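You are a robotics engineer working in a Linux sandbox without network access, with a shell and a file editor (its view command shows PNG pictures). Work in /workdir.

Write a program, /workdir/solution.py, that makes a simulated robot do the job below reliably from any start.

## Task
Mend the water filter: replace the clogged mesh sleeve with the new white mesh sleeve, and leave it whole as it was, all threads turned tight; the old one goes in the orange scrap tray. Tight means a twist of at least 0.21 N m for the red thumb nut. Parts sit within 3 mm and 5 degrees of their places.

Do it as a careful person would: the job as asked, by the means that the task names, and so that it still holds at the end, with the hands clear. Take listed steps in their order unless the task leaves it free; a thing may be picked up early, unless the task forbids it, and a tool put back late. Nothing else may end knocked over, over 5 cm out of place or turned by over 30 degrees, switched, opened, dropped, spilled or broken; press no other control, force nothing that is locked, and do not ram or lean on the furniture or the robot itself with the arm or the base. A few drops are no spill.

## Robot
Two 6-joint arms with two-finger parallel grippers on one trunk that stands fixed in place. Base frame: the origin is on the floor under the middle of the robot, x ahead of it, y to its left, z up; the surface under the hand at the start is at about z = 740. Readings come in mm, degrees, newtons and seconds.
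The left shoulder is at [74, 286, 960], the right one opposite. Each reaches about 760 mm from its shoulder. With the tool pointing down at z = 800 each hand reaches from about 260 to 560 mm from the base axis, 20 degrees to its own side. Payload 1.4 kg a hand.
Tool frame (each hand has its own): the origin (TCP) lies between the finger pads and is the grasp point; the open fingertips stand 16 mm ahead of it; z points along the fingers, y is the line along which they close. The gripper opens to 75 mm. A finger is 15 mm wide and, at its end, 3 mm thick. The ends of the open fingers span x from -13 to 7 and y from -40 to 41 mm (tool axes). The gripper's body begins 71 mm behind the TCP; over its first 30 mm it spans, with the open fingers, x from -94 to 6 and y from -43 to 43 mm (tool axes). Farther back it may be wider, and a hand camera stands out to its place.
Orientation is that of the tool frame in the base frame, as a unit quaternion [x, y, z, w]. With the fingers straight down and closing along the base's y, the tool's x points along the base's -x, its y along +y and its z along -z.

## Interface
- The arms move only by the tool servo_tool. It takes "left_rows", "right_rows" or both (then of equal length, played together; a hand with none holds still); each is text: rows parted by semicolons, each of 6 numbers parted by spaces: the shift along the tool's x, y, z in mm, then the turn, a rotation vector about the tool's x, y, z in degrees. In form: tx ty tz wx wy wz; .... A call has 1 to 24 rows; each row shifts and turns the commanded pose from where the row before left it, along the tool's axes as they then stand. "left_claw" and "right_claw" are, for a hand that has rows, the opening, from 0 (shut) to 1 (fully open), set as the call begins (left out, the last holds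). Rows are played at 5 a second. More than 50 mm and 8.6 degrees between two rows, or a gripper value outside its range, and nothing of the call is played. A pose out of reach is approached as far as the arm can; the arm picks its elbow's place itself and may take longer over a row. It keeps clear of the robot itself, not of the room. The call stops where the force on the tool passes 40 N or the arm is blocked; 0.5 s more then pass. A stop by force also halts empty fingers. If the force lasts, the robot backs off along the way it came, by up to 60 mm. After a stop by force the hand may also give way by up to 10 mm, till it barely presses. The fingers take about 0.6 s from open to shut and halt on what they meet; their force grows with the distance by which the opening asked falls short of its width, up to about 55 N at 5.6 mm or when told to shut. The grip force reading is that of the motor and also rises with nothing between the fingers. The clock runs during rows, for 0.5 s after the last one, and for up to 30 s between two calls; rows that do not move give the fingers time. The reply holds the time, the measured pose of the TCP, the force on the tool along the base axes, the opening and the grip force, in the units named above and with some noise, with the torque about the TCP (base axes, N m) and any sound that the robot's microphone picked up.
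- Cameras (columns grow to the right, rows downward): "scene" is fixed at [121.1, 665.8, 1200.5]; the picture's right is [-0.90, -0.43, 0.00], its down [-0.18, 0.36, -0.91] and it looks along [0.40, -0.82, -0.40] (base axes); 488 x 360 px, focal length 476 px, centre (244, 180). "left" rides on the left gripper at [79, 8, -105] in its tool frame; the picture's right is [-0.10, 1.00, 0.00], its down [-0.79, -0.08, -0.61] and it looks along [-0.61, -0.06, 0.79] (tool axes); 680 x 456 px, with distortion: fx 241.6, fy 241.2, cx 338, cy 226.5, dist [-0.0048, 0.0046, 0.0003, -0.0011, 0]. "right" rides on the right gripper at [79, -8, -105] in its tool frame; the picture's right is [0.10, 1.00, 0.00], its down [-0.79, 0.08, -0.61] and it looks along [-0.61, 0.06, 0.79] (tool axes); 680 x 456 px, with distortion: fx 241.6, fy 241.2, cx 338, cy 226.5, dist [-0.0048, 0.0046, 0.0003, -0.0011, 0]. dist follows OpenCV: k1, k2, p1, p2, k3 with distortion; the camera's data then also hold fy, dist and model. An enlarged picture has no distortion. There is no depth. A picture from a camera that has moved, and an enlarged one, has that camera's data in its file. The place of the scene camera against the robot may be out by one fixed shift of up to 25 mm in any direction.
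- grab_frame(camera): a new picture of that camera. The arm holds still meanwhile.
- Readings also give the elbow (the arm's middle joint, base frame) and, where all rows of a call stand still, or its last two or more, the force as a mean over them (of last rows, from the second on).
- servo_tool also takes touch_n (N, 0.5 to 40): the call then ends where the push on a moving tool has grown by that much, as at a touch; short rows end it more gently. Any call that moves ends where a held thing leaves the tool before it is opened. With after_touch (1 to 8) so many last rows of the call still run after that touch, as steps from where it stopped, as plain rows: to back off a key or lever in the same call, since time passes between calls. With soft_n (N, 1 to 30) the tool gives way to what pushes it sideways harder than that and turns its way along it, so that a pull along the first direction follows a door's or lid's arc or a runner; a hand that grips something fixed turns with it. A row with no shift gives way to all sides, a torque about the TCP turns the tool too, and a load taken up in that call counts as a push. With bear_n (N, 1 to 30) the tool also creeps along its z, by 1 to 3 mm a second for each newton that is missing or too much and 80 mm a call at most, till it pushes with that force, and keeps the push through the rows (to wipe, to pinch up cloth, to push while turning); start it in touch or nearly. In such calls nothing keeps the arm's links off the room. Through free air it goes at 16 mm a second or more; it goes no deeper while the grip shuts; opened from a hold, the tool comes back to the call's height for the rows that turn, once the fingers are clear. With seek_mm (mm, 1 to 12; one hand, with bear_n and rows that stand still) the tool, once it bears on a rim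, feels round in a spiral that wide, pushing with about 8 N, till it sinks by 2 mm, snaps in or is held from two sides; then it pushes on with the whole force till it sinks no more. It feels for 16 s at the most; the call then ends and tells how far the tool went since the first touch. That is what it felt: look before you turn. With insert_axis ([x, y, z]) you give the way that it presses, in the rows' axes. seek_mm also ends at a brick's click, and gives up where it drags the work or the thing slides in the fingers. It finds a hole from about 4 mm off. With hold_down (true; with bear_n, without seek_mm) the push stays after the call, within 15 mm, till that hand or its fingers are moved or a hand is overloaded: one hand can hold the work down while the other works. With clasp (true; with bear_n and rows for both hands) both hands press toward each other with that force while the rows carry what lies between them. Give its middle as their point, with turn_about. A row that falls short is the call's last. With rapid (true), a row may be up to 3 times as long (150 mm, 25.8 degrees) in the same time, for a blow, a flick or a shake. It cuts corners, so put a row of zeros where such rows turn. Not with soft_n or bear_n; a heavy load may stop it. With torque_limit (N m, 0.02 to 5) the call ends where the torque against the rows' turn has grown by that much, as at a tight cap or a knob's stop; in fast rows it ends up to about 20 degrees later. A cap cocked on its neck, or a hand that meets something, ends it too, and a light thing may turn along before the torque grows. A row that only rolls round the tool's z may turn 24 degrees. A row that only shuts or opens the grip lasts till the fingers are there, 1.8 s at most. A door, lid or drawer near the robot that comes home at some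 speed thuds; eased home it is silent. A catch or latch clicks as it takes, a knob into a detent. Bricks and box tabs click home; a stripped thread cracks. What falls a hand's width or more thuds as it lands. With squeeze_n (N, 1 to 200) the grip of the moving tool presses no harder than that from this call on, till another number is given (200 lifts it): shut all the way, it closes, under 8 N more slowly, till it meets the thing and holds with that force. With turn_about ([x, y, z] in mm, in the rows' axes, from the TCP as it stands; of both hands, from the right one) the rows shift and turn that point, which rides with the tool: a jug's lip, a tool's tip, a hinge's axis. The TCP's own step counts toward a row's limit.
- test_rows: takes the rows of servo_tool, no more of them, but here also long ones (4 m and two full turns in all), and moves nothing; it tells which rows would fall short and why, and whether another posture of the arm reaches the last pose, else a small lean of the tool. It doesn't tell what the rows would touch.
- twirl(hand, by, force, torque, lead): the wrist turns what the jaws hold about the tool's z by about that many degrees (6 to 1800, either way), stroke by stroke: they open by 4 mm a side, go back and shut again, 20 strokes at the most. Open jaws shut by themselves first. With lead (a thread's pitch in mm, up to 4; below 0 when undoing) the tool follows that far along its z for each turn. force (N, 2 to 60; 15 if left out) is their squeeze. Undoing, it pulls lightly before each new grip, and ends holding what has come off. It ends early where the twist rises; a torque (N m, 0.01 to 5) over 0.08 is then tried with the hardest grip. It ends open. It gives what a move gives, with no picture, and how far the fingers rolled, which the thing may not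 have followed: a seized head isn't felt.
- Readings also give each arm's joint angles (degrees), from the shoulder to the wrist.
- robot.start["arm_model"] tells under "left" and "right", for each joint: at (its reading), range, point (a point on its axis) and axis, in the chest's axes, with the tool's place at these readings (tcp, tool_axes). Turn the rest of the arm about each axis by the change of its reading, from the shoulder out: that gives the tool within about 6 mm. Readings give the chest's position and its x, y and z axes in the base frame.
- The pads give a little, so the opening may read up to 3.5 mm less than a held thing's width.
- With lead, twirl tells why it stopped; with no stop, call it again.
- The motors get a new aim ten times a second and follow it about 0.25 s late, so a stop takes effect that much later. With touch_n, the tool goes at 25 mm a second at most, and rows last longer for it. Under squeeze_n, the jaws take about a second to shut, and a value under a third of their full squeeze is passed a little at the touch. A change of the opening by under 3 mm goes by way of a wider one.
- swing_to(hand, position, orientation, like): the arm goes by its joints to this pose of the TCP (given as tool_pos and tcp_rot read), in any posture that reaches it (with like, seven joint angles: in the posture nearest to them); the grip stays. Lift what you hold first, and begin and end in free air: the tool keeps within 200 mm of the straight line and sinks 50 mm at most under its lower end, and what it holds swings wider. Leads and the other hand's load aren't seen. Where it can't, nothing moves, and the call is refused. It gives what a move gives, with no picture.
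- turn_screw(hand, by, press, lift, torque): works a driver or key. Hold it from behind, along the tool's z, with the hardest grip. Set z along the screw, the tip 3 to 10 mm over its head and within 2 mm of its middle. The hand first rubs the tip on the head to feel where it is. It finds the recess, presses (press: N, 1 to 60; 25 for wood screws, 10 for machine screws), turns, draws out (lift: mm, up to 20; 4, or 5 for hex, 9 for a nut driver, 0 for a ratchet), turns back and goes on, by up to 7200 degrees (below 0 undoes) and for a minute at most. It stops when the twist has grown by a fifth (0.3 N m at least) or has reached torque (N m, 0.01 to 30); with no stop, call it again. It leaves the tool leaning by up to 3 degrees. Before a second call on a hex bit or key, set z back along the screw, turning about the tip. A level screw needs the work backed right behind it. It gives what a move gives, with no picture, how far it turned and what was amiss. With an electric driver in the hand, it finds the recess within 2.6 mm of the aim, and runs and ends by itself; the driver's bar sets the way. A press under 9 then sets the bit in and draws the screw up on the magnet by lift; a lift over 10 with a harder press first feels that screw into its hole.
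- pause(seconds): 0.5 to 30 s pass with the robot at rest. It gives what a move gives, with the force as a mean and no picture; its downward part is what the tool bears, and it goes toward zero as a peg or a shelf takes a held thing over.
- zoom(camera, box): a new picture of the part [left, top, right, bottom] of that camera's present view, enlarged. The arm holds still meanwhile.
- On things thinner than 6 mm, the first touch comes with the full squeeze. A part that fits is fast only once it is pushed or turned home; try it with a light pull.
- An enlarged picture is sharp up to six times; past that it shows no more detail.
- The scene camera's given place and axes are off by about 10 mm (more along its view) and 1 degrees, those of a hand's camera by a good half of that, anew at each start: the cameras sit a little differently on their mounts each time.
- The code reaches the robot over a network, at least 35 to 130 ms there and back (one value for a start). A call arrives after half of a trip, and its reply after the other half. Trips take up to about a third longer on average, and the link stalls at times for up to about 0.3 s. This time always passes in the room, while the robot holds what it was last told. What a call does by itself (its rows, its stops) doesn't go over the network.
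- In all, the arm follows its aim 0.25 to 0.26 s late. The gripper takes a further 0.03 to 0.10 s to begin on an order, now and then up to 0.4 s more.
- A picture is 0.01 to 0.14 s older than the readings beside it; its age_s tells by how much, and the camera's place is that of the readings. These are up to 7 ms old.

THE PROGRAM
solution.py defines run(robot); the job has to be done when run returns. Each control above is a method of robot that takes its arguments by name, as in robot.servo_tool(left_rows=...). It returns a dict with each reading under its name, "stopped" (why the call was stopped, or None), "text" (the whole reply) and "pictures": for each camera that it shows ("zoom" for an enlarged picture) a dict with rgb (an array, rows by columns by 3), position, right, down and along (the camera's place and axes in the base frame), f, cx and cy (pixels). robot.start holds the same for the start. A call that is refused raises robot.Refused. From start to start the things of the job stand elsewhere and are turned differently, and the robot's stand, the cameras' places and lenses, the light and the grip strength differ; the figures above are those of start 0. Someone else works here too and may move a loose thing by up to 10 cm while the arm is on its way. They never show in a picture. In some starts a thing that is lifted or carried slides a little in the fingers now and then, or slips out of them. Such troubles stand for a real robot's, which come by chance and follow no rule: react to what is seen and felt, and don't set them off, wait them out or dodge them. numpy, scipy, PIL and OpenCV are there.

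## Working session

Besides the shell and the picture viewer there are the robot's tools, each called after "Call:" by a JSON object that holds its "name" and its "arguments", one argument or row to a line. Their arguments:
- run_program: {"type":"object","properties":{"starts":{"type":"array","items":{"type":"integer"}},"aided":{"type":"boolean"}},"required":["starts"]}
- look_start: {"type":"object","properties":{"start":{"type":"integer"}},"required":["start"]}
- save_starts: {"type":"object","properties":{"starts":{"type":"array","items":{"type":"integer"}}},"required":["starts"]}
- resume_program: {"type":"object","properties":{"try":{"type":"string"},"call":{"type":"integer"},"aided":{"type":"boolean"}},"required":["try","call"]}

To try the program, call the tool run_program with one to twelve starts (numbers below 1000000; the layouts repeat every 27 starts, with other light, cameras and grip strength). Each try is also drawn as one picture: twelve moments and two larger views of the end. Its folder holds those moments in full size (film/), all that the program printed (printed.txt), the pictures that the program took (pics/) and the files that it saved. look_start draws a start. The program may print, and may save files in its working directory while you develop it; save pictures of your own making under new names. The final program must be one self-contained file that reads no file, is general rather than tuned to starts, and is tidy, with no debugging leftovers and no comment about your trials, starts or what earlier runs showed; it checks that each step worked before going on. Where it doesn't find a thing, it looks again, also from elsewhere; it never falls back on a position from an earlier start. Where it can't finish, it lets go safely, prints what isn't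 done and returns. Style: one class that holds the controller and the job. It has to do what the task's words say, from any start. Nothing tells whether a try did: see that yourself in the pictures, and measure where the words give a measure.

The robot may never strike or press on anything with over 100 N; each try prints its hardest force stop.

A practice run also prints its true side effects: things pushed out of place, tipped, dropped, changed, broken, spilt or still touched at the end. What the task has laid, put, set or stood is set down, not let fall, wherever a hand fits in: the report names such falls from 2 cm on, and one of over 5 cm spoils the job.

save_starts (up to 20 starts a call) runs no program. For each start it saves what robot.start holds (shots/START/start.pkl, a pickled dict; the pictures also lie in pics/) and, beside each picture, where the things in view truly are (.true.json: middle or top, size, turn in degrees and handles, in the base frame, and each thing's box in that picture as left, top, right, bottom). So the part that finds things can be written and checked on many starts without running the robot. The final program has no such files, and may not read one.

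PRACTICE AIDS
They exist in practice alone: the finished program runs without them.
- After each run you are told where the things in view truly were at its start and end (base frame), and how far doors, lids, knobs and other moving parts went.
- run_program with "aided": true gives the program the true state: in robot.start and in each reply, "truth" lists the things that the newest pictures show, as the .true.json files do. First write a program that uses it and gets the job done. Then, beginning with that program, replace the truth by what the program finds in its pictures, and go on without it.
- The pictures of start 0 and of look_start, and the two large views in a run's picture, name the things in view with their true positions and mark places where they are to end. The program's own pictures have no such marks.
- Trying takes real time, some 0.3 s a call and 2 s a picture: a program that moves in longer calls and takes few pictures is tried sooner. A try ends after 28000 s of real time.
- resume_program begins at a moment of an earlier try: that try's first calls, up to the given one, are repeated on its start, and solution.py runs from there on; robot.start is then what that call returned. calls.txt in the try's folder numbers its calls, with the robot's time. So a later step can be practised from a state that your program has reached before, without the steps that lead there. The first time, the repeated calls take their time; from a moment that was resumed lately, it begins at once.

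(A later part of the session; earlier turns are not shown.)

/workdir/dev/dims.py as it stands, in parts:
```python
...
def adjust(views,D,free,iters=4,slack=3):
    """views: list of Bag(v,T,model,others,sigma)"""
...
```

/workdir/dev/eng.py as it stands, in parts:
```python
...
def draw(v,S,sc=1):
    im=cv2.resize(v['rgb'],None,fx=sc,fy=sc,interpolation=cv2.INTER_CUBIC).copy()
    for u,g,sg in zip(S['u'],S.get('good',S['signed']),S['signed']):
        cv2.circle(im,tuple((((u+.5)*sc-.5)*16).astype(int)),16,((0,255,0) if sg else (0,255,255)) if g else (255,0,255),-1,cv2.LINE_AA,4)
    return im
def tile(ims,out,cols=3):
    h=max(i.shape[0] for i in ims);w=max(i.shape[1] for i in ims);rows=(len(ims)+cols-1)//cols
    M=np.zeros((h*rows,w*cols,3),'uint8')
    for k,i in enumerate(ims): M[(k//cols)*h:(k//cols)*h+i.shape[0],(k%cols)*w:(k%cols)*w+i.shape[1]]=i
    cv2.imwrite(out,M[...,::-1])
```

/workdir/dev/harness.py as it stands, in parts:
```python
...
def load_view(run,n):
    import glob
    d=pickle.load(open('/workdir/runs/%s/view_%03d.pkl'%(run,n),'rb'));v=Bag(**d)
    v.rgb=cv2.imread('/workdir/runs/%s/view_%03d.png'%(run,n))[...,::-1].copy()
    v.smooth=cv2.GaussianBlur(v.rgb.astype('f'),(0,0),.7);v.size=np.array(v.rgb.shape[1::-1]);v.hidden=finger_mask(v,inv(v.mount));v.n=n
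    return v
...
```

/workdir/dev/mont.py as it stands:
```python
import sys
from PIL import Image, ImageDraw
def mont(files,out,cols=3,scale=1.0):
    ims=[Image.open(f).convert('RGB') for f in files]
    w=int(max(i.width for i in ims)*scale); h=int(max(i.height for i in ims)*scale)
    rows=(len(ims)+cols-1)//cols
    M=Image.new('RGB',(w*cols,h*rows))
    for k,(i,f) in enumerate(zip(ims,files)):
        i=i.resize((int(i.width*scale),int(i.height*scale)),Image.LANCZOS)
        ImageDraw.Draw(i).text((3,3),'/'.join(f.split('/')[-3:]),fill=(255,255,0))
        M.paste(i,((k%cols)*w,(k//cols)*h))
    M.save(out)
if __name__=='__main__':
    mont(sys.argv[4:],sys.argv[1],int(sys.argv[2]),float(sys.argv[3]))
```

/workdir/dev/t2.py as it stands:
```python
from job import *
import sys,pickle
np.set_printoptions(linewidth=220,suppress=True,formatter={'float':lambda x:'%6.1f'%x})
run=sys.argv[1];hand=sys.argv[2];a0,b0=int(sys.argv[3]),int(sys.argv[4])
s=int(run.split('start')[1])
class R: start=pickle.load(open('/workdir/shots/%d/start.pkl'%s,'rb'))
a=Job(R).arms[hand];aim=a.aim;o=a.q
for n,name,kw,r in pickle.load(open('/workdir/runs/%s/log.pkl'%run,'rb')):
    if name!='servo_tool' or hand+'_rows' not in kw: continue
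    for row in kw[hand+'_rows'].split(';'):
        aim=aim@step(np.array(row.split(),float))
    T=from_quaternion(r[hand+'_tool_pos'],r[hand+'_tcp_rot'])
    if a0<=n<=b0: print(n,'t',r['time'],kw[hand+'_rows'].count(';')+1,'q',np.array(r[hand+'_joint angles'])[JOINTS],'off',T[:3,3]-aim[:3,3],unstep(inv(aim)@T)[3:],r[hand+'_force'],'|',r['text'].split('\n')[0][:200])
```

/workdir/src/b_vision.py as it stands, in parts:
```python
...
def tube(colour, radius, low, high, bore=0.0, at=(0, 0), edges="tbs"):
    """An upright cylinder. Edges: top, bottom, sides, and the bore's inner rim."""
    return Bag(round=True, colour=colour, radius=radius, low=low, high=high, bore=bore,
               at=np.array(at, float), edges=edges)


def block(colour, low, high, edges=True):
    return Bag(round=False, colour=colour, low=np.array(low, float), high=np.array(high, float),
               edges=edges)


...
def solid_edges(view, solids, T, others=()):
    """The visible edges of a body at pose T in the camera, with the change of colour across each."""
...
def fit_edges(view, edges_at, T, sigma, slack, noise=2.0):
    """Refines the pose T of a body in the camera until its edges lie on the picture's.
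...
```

View /workdir/dev/m.png

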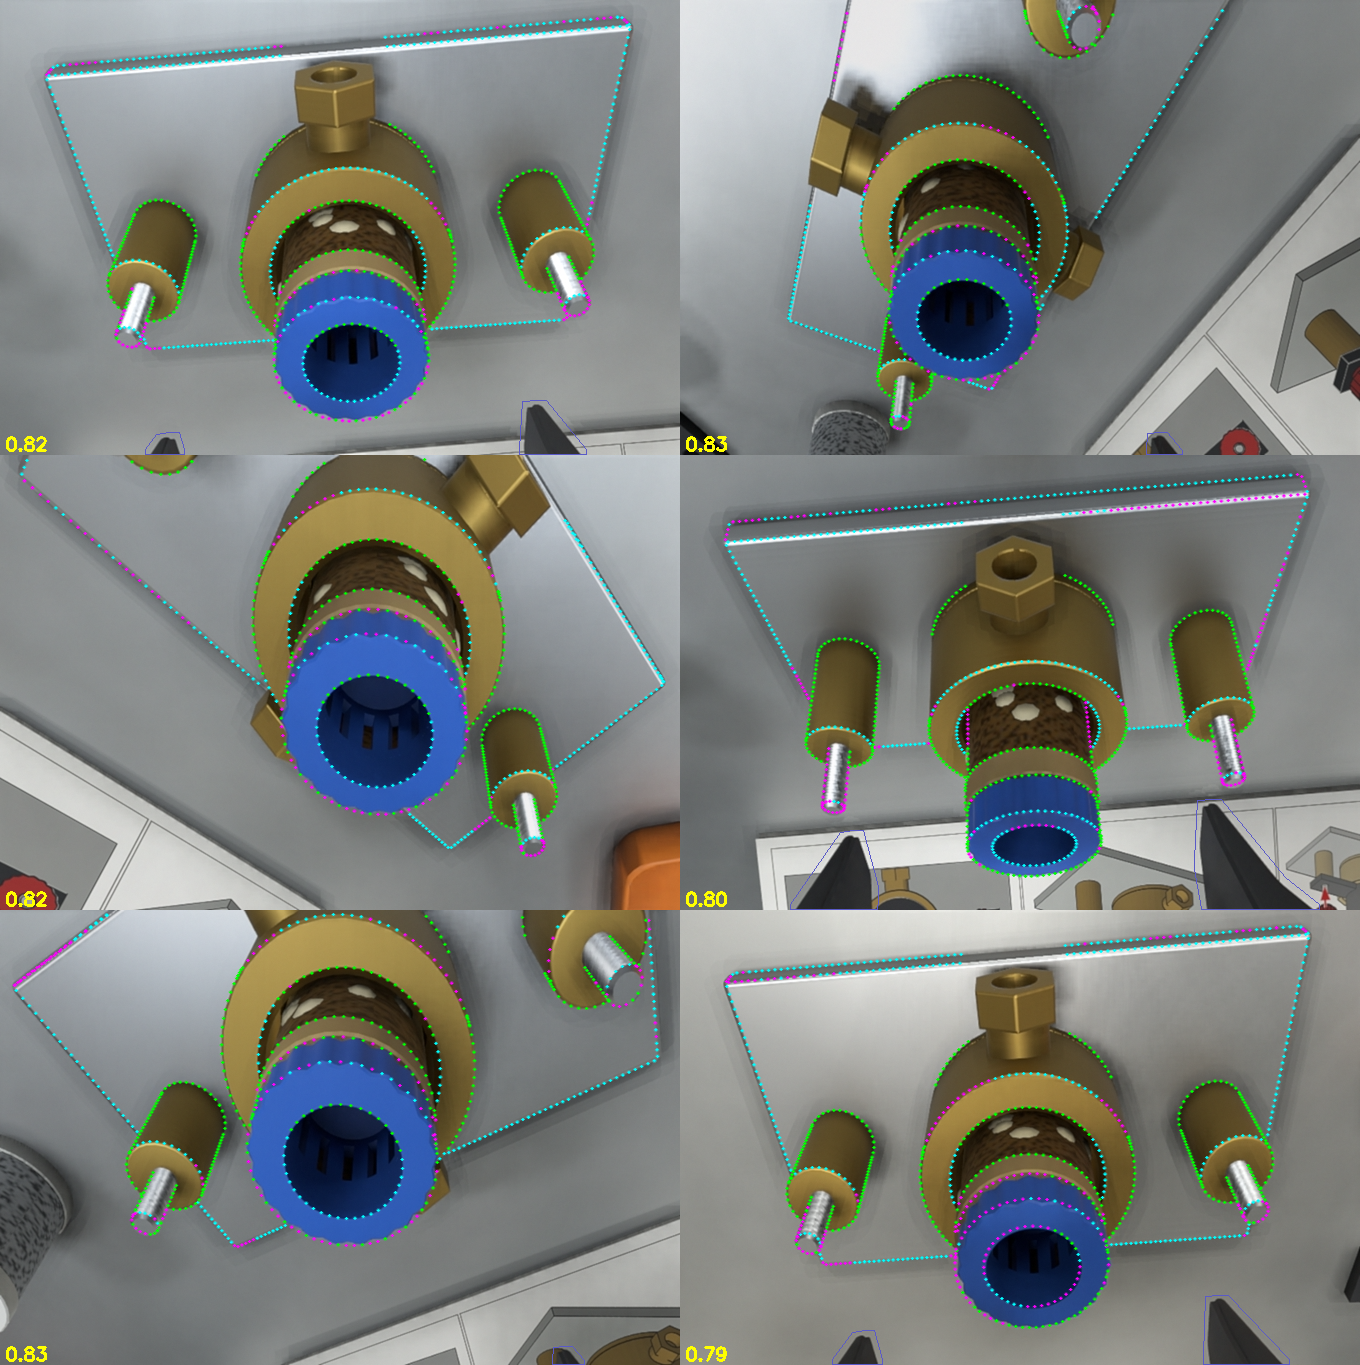

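```bash
cd /workdir; ls runs/013_start1/fit_*; python3 dev/mont.py dev/m2.png 3 0.7 $(ls runs/013_start1/fit_{07,11,13,14}*_1.jpg)  runs/013_start1/view_{131,133,135}.png
```

```text
runs/013_start1/fit_003_1.jpg
runs/013_start1/fit_003_2.jpg
runs/013_start1/fit_003_3.jpg
runs/013_start1/fit_005_1.jpg
runs/013_start1/fit_005_2.jpg
runs/013_start1/fit_005_3.jpg
runs/013_start1/fit_008_1.jpg
runs/013_start1/fit_010_1.jpg
runs/013_start1/fit_013_1.jpg
runs/013_start1/fit_015_1.jpg
runs/013_start1/fit_018_1.jpg
runs/013_start1/fit_023_1.jpg
runs/013_start1/fit_023_2.jpg
runs/013_start1/fit_023_3.jpg
runs/013_start1/fit_025_1.jpg
runs/013_start1/fit_025_2.jpg
runs/013_start1/fit_025_3.jpg
runs/013_start1/fit_028_1.jpg
runs/013_start1/fit_029_1.jpg
runs/013_start1/fit_030_1.jpg
runs/013_start1/fit_032_1.jpg
runs/013_start1/fit_035_1.jpg
runs/013_start1/fit_037_1.jpg
runs/013_start1/fit_045_1.jpg
runs/013_start1/fit_073_1.jpg
runs/013_start1/fit_076_1.jpg
runs/013_start1/fit_086_1.jpg
runs/013_start1/fit_114_1.jpg
runs/013_start1/fit_118_1.jpg
runs/013_start1/fit_126_1.jpg
runs/013_start1/fit_138_1.jpg
runs/013_start1/fit_142_1.jpg
```

View /workdir/dev/m2.png

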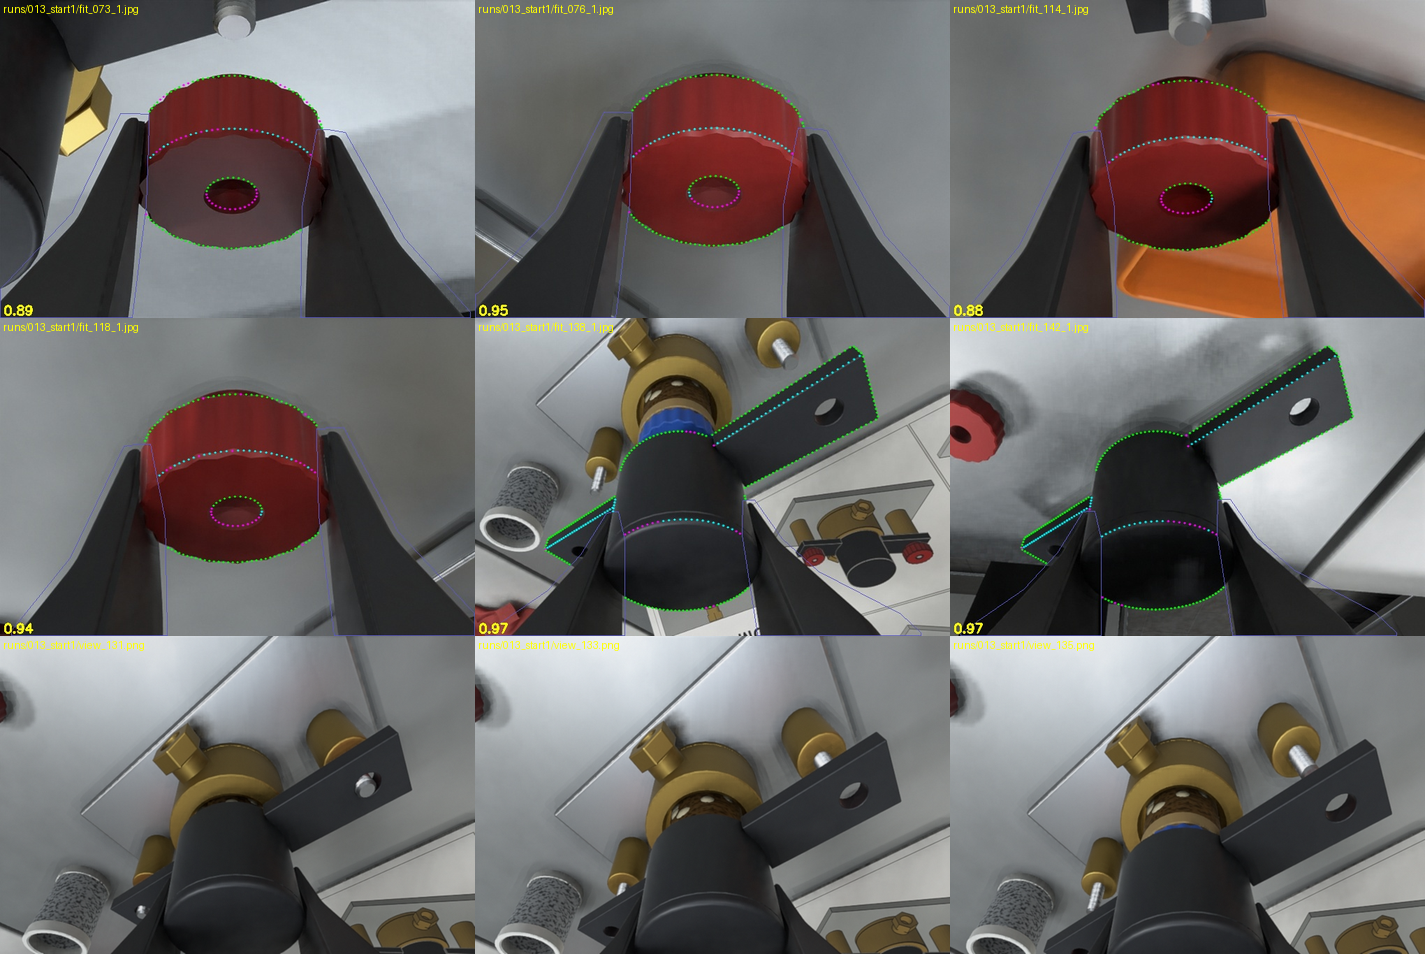

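```bash
cd /workdir; cat > dev/d2.py <<'E'
from dims import *
import glob,re
COLOURS['tan']=(-0.2,0.25,0.6)
def body(g):
    s=[block('steel',(-g.px,-g.py,0),(g.px,g.py,12)),tube('brass',g.rb,12,g.zb,bore=g.bore,edges='tbsi'),block("brass", (-62, -14, 18), (-25, 14, 46), edges=False),block("brass", (25, -14, 18), (62, 14, 46), edges=False)]
    for y in(-70,70): s+=[tube('brass',g.rp,12,g.zp,at=(0,y)),tube('white',4,g.zp,g.zs,at=(0,y),edges='s')]
    return s
def opened(D):
    g=Bag(**D);return body(g)+[tube('grime',g.rm,16,g.z1,edges='s'),tube('tan',g.rr,g.z1,g.z2,edges='bs'),tube('blue',g.rh,g.z2,g.z3,bore=g.hb,edges='tbsi')]
def cover(D):
    g=Bag(**D);return [tube('black',g.rc,g.c0,g.c1),block('black',(-g.bx,-g.by,g.b0),(g.bx,g.by,g.b1))]
def nut(D,y=0):
    g=Bag(**D);return [tube('red',g.rn,g.n1,g.n2,bore=g.nb,edges='tbsi',at=(0,y)),tube('red',g.rk,g.b1,g.n1,edges='bs',at=(0,y))]
def closed(D): return body(Bag(**D))+cover(D)+nut(D,70)+nut(D,-70)
D=dict(px=54.4,py=93.3,rb=35.9,zb=54.6,bore=26.1,rp=11.85,zp=54.5,zs=81,rm=22,rr=22.9,z1=78.2,z2=88.2,z3=101.5,rh=22.2,hb=14,rc=29.4,c0=55.5,c1=109,bx=13.9,by=84.9,b0=55.5,b1=64,rn=14.65,n1=71.3,n2=82,nb=4,rk=10)
V=[]
for run,ns in(('013_start1',(151,153,156,158,160)),('013_start14',(148,150,153,155,157)),('013_start5',(149,151,154,156,158))):
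    for n in ns:
        v=load_view(run,n);V.append(Bag(v=v,T=inv(v.camera)@v.filter,model=opened))
k=len(V)
for run,ns in(('013_start1',(10,13,15,32,35,37,45,86)),('013_start14',range(8,46)),('013_start16',range(8,46))):
    for n in ns:
        if not os.path.exists('/workdir/runs/%s/fit_%03d_1.jpg'%(run,n)) or os.path.exists('/workdir/runs/%s/fit_%03d_2.jpg'%(run,n)): continue
        v=load_view(run,n)
        if v.filter is None: continue
        sol=closed(D);f=fit_edges(v,lambda T:solid_edges(v,sol,T),inv(v.camera)@v.filter,[15,15,15,4,4,4],15)
        if f.share>.6: V.append(Bag(v=v,T=f.T,model=closed))
print(k,len(V))
D=adjust(V,D,[k for k in D if k!='zs'],8)
tile([draw(w.v,w.fit) for w in V[k:k+6]],cols=2)
E
cd dev; OMP_NUM_THREADS=1 python3 d2.py | tail -8
```

```text
 0.96] {'px': 54.26, 'py': 93.4, 'rb': 35.89, 'zb': 54.7, 'bore': 26.07, 'rp': 11.83, 'zp': 54.55, 'zs': 81, 'rm': 22.07, 'rr': 22.91, 'z1': 78.37, 'z2': 88.24, 'z3': 101.61, 'rh': 22.06, 'hb': 13.88, 'rc': 29.29, 'c0': 55.78, 'c1': 108.26, 'bx': 13.85, 'by': 84.82, 'b0': 55.69, 'b1': 64.01, 'rn': 14.64, 'n1': 70.77, 'n2': 81.6, 'nb': 3.19, 'rk': 6.37}
[0.85 0.9  0.84 0.83 0.81 0.79 0.82 0.79 0.81 0.71 0.75 0.75 0.77 0.78 0.77 0.94 0.97 0.97 0.96 0.99 0.98 0.96 0.71 0.95 0.98 0.97 0.98 0.94 0.98 0.99 0.97 0.98 0.98 0.96 1.   0.97 0.96 0.96 0.98
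 0.96] {'px': 54.26, 'py': 93.4, 'rb': 35.89, 'zb': 54.7, 'bore': 26.07, 'rp': 11.83, 'zp': 54.54, 'zs': 81, 'rm': 22.08, 'rr': 22.91, 'z1': 78.36, 'z2': 88.24, 'z3': 101.61, 'rh': 22.05, 'hb': 13.88, 'rc': 29.29, 'c0': 55.75, 'c1': 108.25, 'bx': 13.85, 'by': 84.82, 'b0': 55.68, 'b1': 63.99, 'rn': 14.64, 'n1': 70.74, 'n2': 81.59, 'nb': 3.17, 'rk': 6.37}
[0.86 0.9  0.85 0.84 0.81 0.79 0.83 0.8  0.81 0.71 0.75 0.76 0.77 0.78 0.77 0.94 0.96 0.97 0.96 0.99 0.98 0.95 0.71 0.95 0.98 0.97 0.98 0.94 0.98 0.99 0.96 0.98 0.98 0.96 1.   0.97 0.96 0.96 0.98
 0.96] {'px': 54.25, 'py': 93.4, 'rb': 35.89, 'zb': 54.7, 'bore': 26.07, 'rp': 11.83, 'zp': 54.54, 'zs': 81, 'rm': 22.07, 'rr': 22.91, 'z1': 78.36, 'z2': 88.23, 'z3': 101.61, 'rh': 22.04, 'hb': 13.88, 'rc': 29.29, 'c0': 55.74, 'c1': 108.23, 'bx': 13.85, 'by': 84.82, 'b0': 55.67, 'b1': 63.98, 'rn': 14.64, 'n1': 70.73, 'n2': 81.59, 'nb': 3.16, 'rk': 6.37}
[0.86 0.91 0.85 0.83 0.81 0.79 0.83 0.8  0.81 0.7  0.76 0.75 0.76 0.78 0.77 0.94 0.96 0.97 0.96 0.99 0.98 0.95 0.71 0.95 0.98 0.97 0.98 0.95 0.98 0.99 0.96 0.98 0.98 0.96 1.   0.97 0.96 0.96 0.98
 0.97] {'px': 54.25, 'py': 93.39, 'rb': 35.89, 'zb': 54.7, 'bore': 26.07, 'rp': 11.83, 'zp': 54.53, 'zs': 81, 'rm': 22.08, 'rr': 22.91, 'z1': 78.35, 'z2': 88.22, 'z3': 101.6, 'rh': 22.04, 'hb': 13.88, 'rc': 29.29, 'c0': 55.73, 'c1': 108.23, 'bx': 13.84, 'by': 84.82, 'b0': 55.66, 'b1': 63.97, 'rn': 14.64, 'n1': 70.72, 'n2': 81.59, 'nb': 3.15, 'rk': 6.37}
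{'px': 0.03, 'py': 0.05, 'rb': 0.02, 'zb': 0.1, 'bore': 0.04, 'rp': 0.02, 'zp': 0.11, 'rm': 0.15, 'rr': 0.04, 'z1': 0.17, 'z2': 0.16, 'z3': 0.12, 'rh': 0.03, 'hb': 0.05, 'rc': 0.03, 'c0': 0.17, 'c1': 0.14, 'bx': 0.03, 'by': 0.06, 'b0': 0.14, 'b1': 0.14, 'rn': 0.03, 'n1': 0.15, 'n2': 0.12, 'nb': 0.04, 'rk': 4.47}
```

View /workdir/dev/m.png

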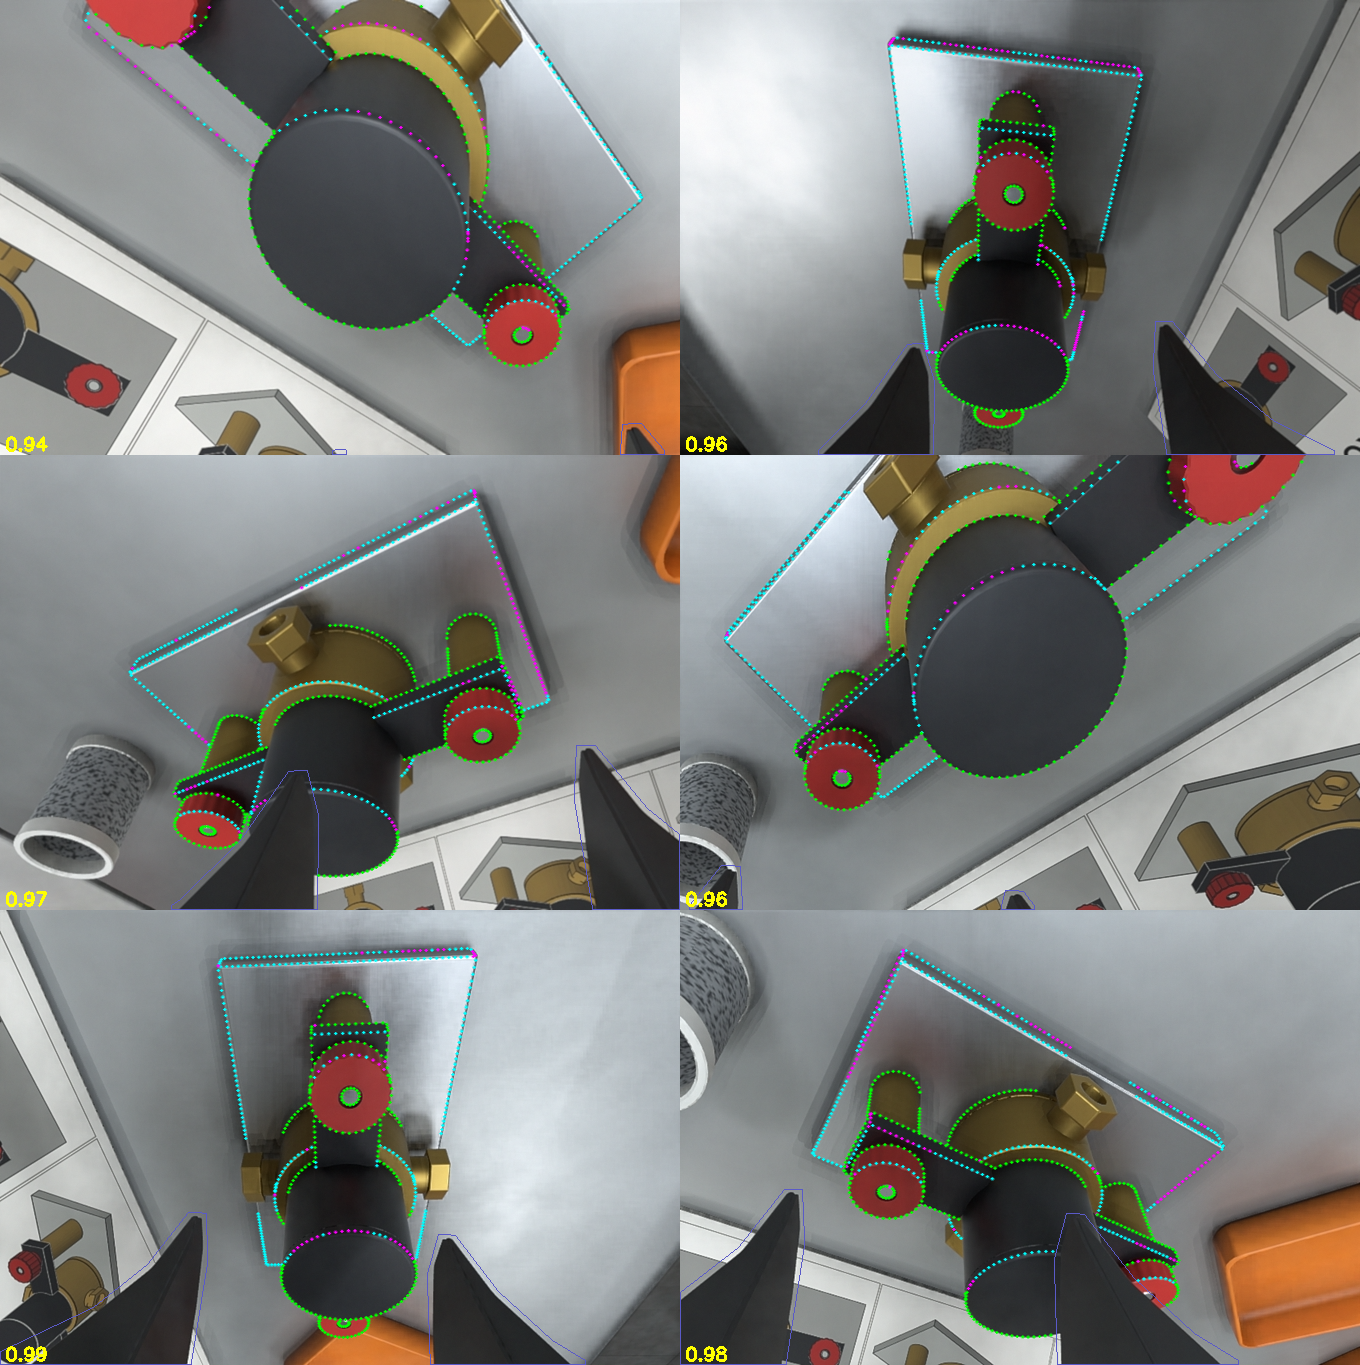

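```bash
cd /workdir/dev; python3 t2.py 013_start5 right 104 131 | cut -c1-200; python3 - <<'E'
import pickle,glob
for f in glob.glob('/workdir/runs/013*/log.pkl'):
    for n,name,kw,r in pickle.load(open(f,'rb')):
        for l in r.get('text','').split('\n'):
            if not any(l.startswith(k) for k in('time','left_','right_','chest','left joints','right joints')) and 'times' not in l: print(f.split('/')[-2],n,name,l[:300])
E
```

```text
104 t 239.5 14 q [  36.9   53.3   60.4   71.3  105.1  113.8] off [   6.6   -0.2   -0.8] [  -0.9   -0.0    0.4] [-5.4, -3.7, -0.4] | time: 239.5
105 t 243.2 14 q [  36.6   53.6   59.7   73.0   76.5 -113.4] off [  -0.5    5.3   -1.3] [   0.9   -1.2    0.4] [-5.5, -2.5, 0.2] | time: 243.2
106 t 244.2 2 q [  36.4   53.6   59.5   73.4   76.6 -113.8] off [  -3.0    1.8  -25.7] [  -0.9   -2.0    0.7] [-3.2, -1.8, -8.9] | time: 244.2
107 t 245.2 2 q [  36.3   53.6   59.7   72.8   76.6 -113.8] off [   0.2    7.5    4.4] [   0.9   -1.1    0.0] [3.0, 3.2, 6.3] | time: 245.2
108 t 249.1 14 q [  37.0   53.1   60.5   70.9  105.0  113.7] off [   6.8    1.6   -1.1] [  -1.1    0.1    0.2] [-0.2, 0.0, 0.3] | time: 249.1
109 t 252.7 14 q [  36.4   53.7   59.6   73.2   76.9 -113.9] off [   0.9    3.3   -1.8] [   0.7   -1.0    0.1] [-2.7, -1.9, 0.1] | time: 252.7
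110 t 253.7 2 q [  36.4   53.5   58.4   74.6   76.9 -113.9] off [  -2.1    1.5  -21.2] [  -1.0   -1.6    0.6] [-0.3, 0.1, -1.4] | time: 253.7
111 t 255.6 6 q [  36.4   52.6   54.2   79.2   77.0 -113.9] off [   0.6    2.8  -17.8] [  -0.6   -1.4    0.6] [-0.3, 0.5, -1.6] | time: 255.6
113 t 261.8 23 q [  48.3   28.1  106.7   29.0   91.0    2.6] off [   2.4   -1.2  -11.2] [  -0.4    1.1   -0.0] [2.0, 2.1, 0.0] | time: 261.8
114 t 263.4 4 q [  48.6   34.0  109.6   20.3   91.0    2.8] off [   5.4    3.2    0.3] [  -0.5   -0.8    0.0] [-0.3, 0.1, 0.8] | time: 263.4
116 t 265.0 4 q [  48.6   36.2  110.2   17.5   91.0    2.9] off [   5.5    3.1    1.9] [  -0.4   -0.2    0.2] [-0.2, -0.5, 4.8] | time: 265.0
117 t 266.9 6 q [  48.7   36.3  110.3   17.4   91.0    2.9] off [   5.1    3.5   13.2] [  -0.6   -0.3    0.1] [-1.7, -2.9, 11.4] | time: 266.9
118 t 267.9 2 q [  48.3   37.0  108.7   19.3   90.8    2.9] off [   1.6   -0.7    4.6] [   0.3    0.2   -0.4] [-3.4, -1.8, 5.1] | time: 267.9
119 t 269.5 2 q [  48.5   36.9  108.7   19.4   90.4    2.9] off [   0.1    1.1    5.4] [  -0.2    0.2   -0.6] [-2.1, 0.1, 2.5] | time: 269.5
120 t 271.3 6 q [  48.3   31.7  107.5   24.6   90.3    3.0] off [  -0.5   -0.7  -15.3] [  -0.2    0.8   -0.1] [-0.5, -0.1, -2.0] | time: 271.3
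121 t 273.1 4 q [  48.2   25.4  101.7   36.8   90.3    2.8] off [   1.3    0.5  -15.9] [  -0.1    0.9   -0.0] [0.1, -0.9, -0.9] | time: 273.1
122 t 275.1 7 q [  29.1   38.7   71.3   59.4   90.4    0.1] off [   3.4    3.9   -3.2] [  -0.1   -1.0    0.2] [-4.7, -2.4, -1.9] | time: 275.1
124 t 277.4 7 q [  29.4   39.9   75.7   53.9   90.4    0.2] off [   4.9    1.6    1.6] [  -0.3   -0.7   -0.0] [0.6, -1.1, 1.0] | time: 277.4
125 t 279.4 7 q [  29.6   39.7   76.1   54.4   90.4    0.4] off [   4.5    0.2   -3.7] [  -0.2   -0.1   -0.1] [0.9, -0.5, 1.3] | time: 279.4
126 t 281.4 7 q [  29.4   39.0   75.1   55.7   90.5    0.6] off [   3.7    2.4    0.8] [  -0.3   -0.6    0.0] [-0.2, -0.7, 1.0] | time: 281.4
127 t 283.2 6 q [  29.2   39.0   75.8   54.9   90.4    0.4] off [   2.6    4.3    0.1] [  -0.2   -0.6    0.5] [-0.4, -0.2, 0.5] | time: 283.2
128 t 285.9 10 q [  29.4   42.3   80.5   46.8   90.5    0.5] off [   5.0    2.9    2.4] [  -0.3   -0.7    0.1] [0.5, 1.6, 1.1] | time: 285.9
129 t 287.5 4 q [  29.4   42.5   80.4   46.7   90.5    0.5] off [   4.9    2.5    1.0] [  -0.3   -0.7    0.1] [0.1, -1.1, 2.0] | time: 287.5
130 t 289.5 7 q [  29.4   41.6   78.2   50.0   90.5    0.4] off [   0.9    0.0  -20.5] [  -0.2    1.5   -0.0] [0.3, 1.0, -2.3] | time: 289.5
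```

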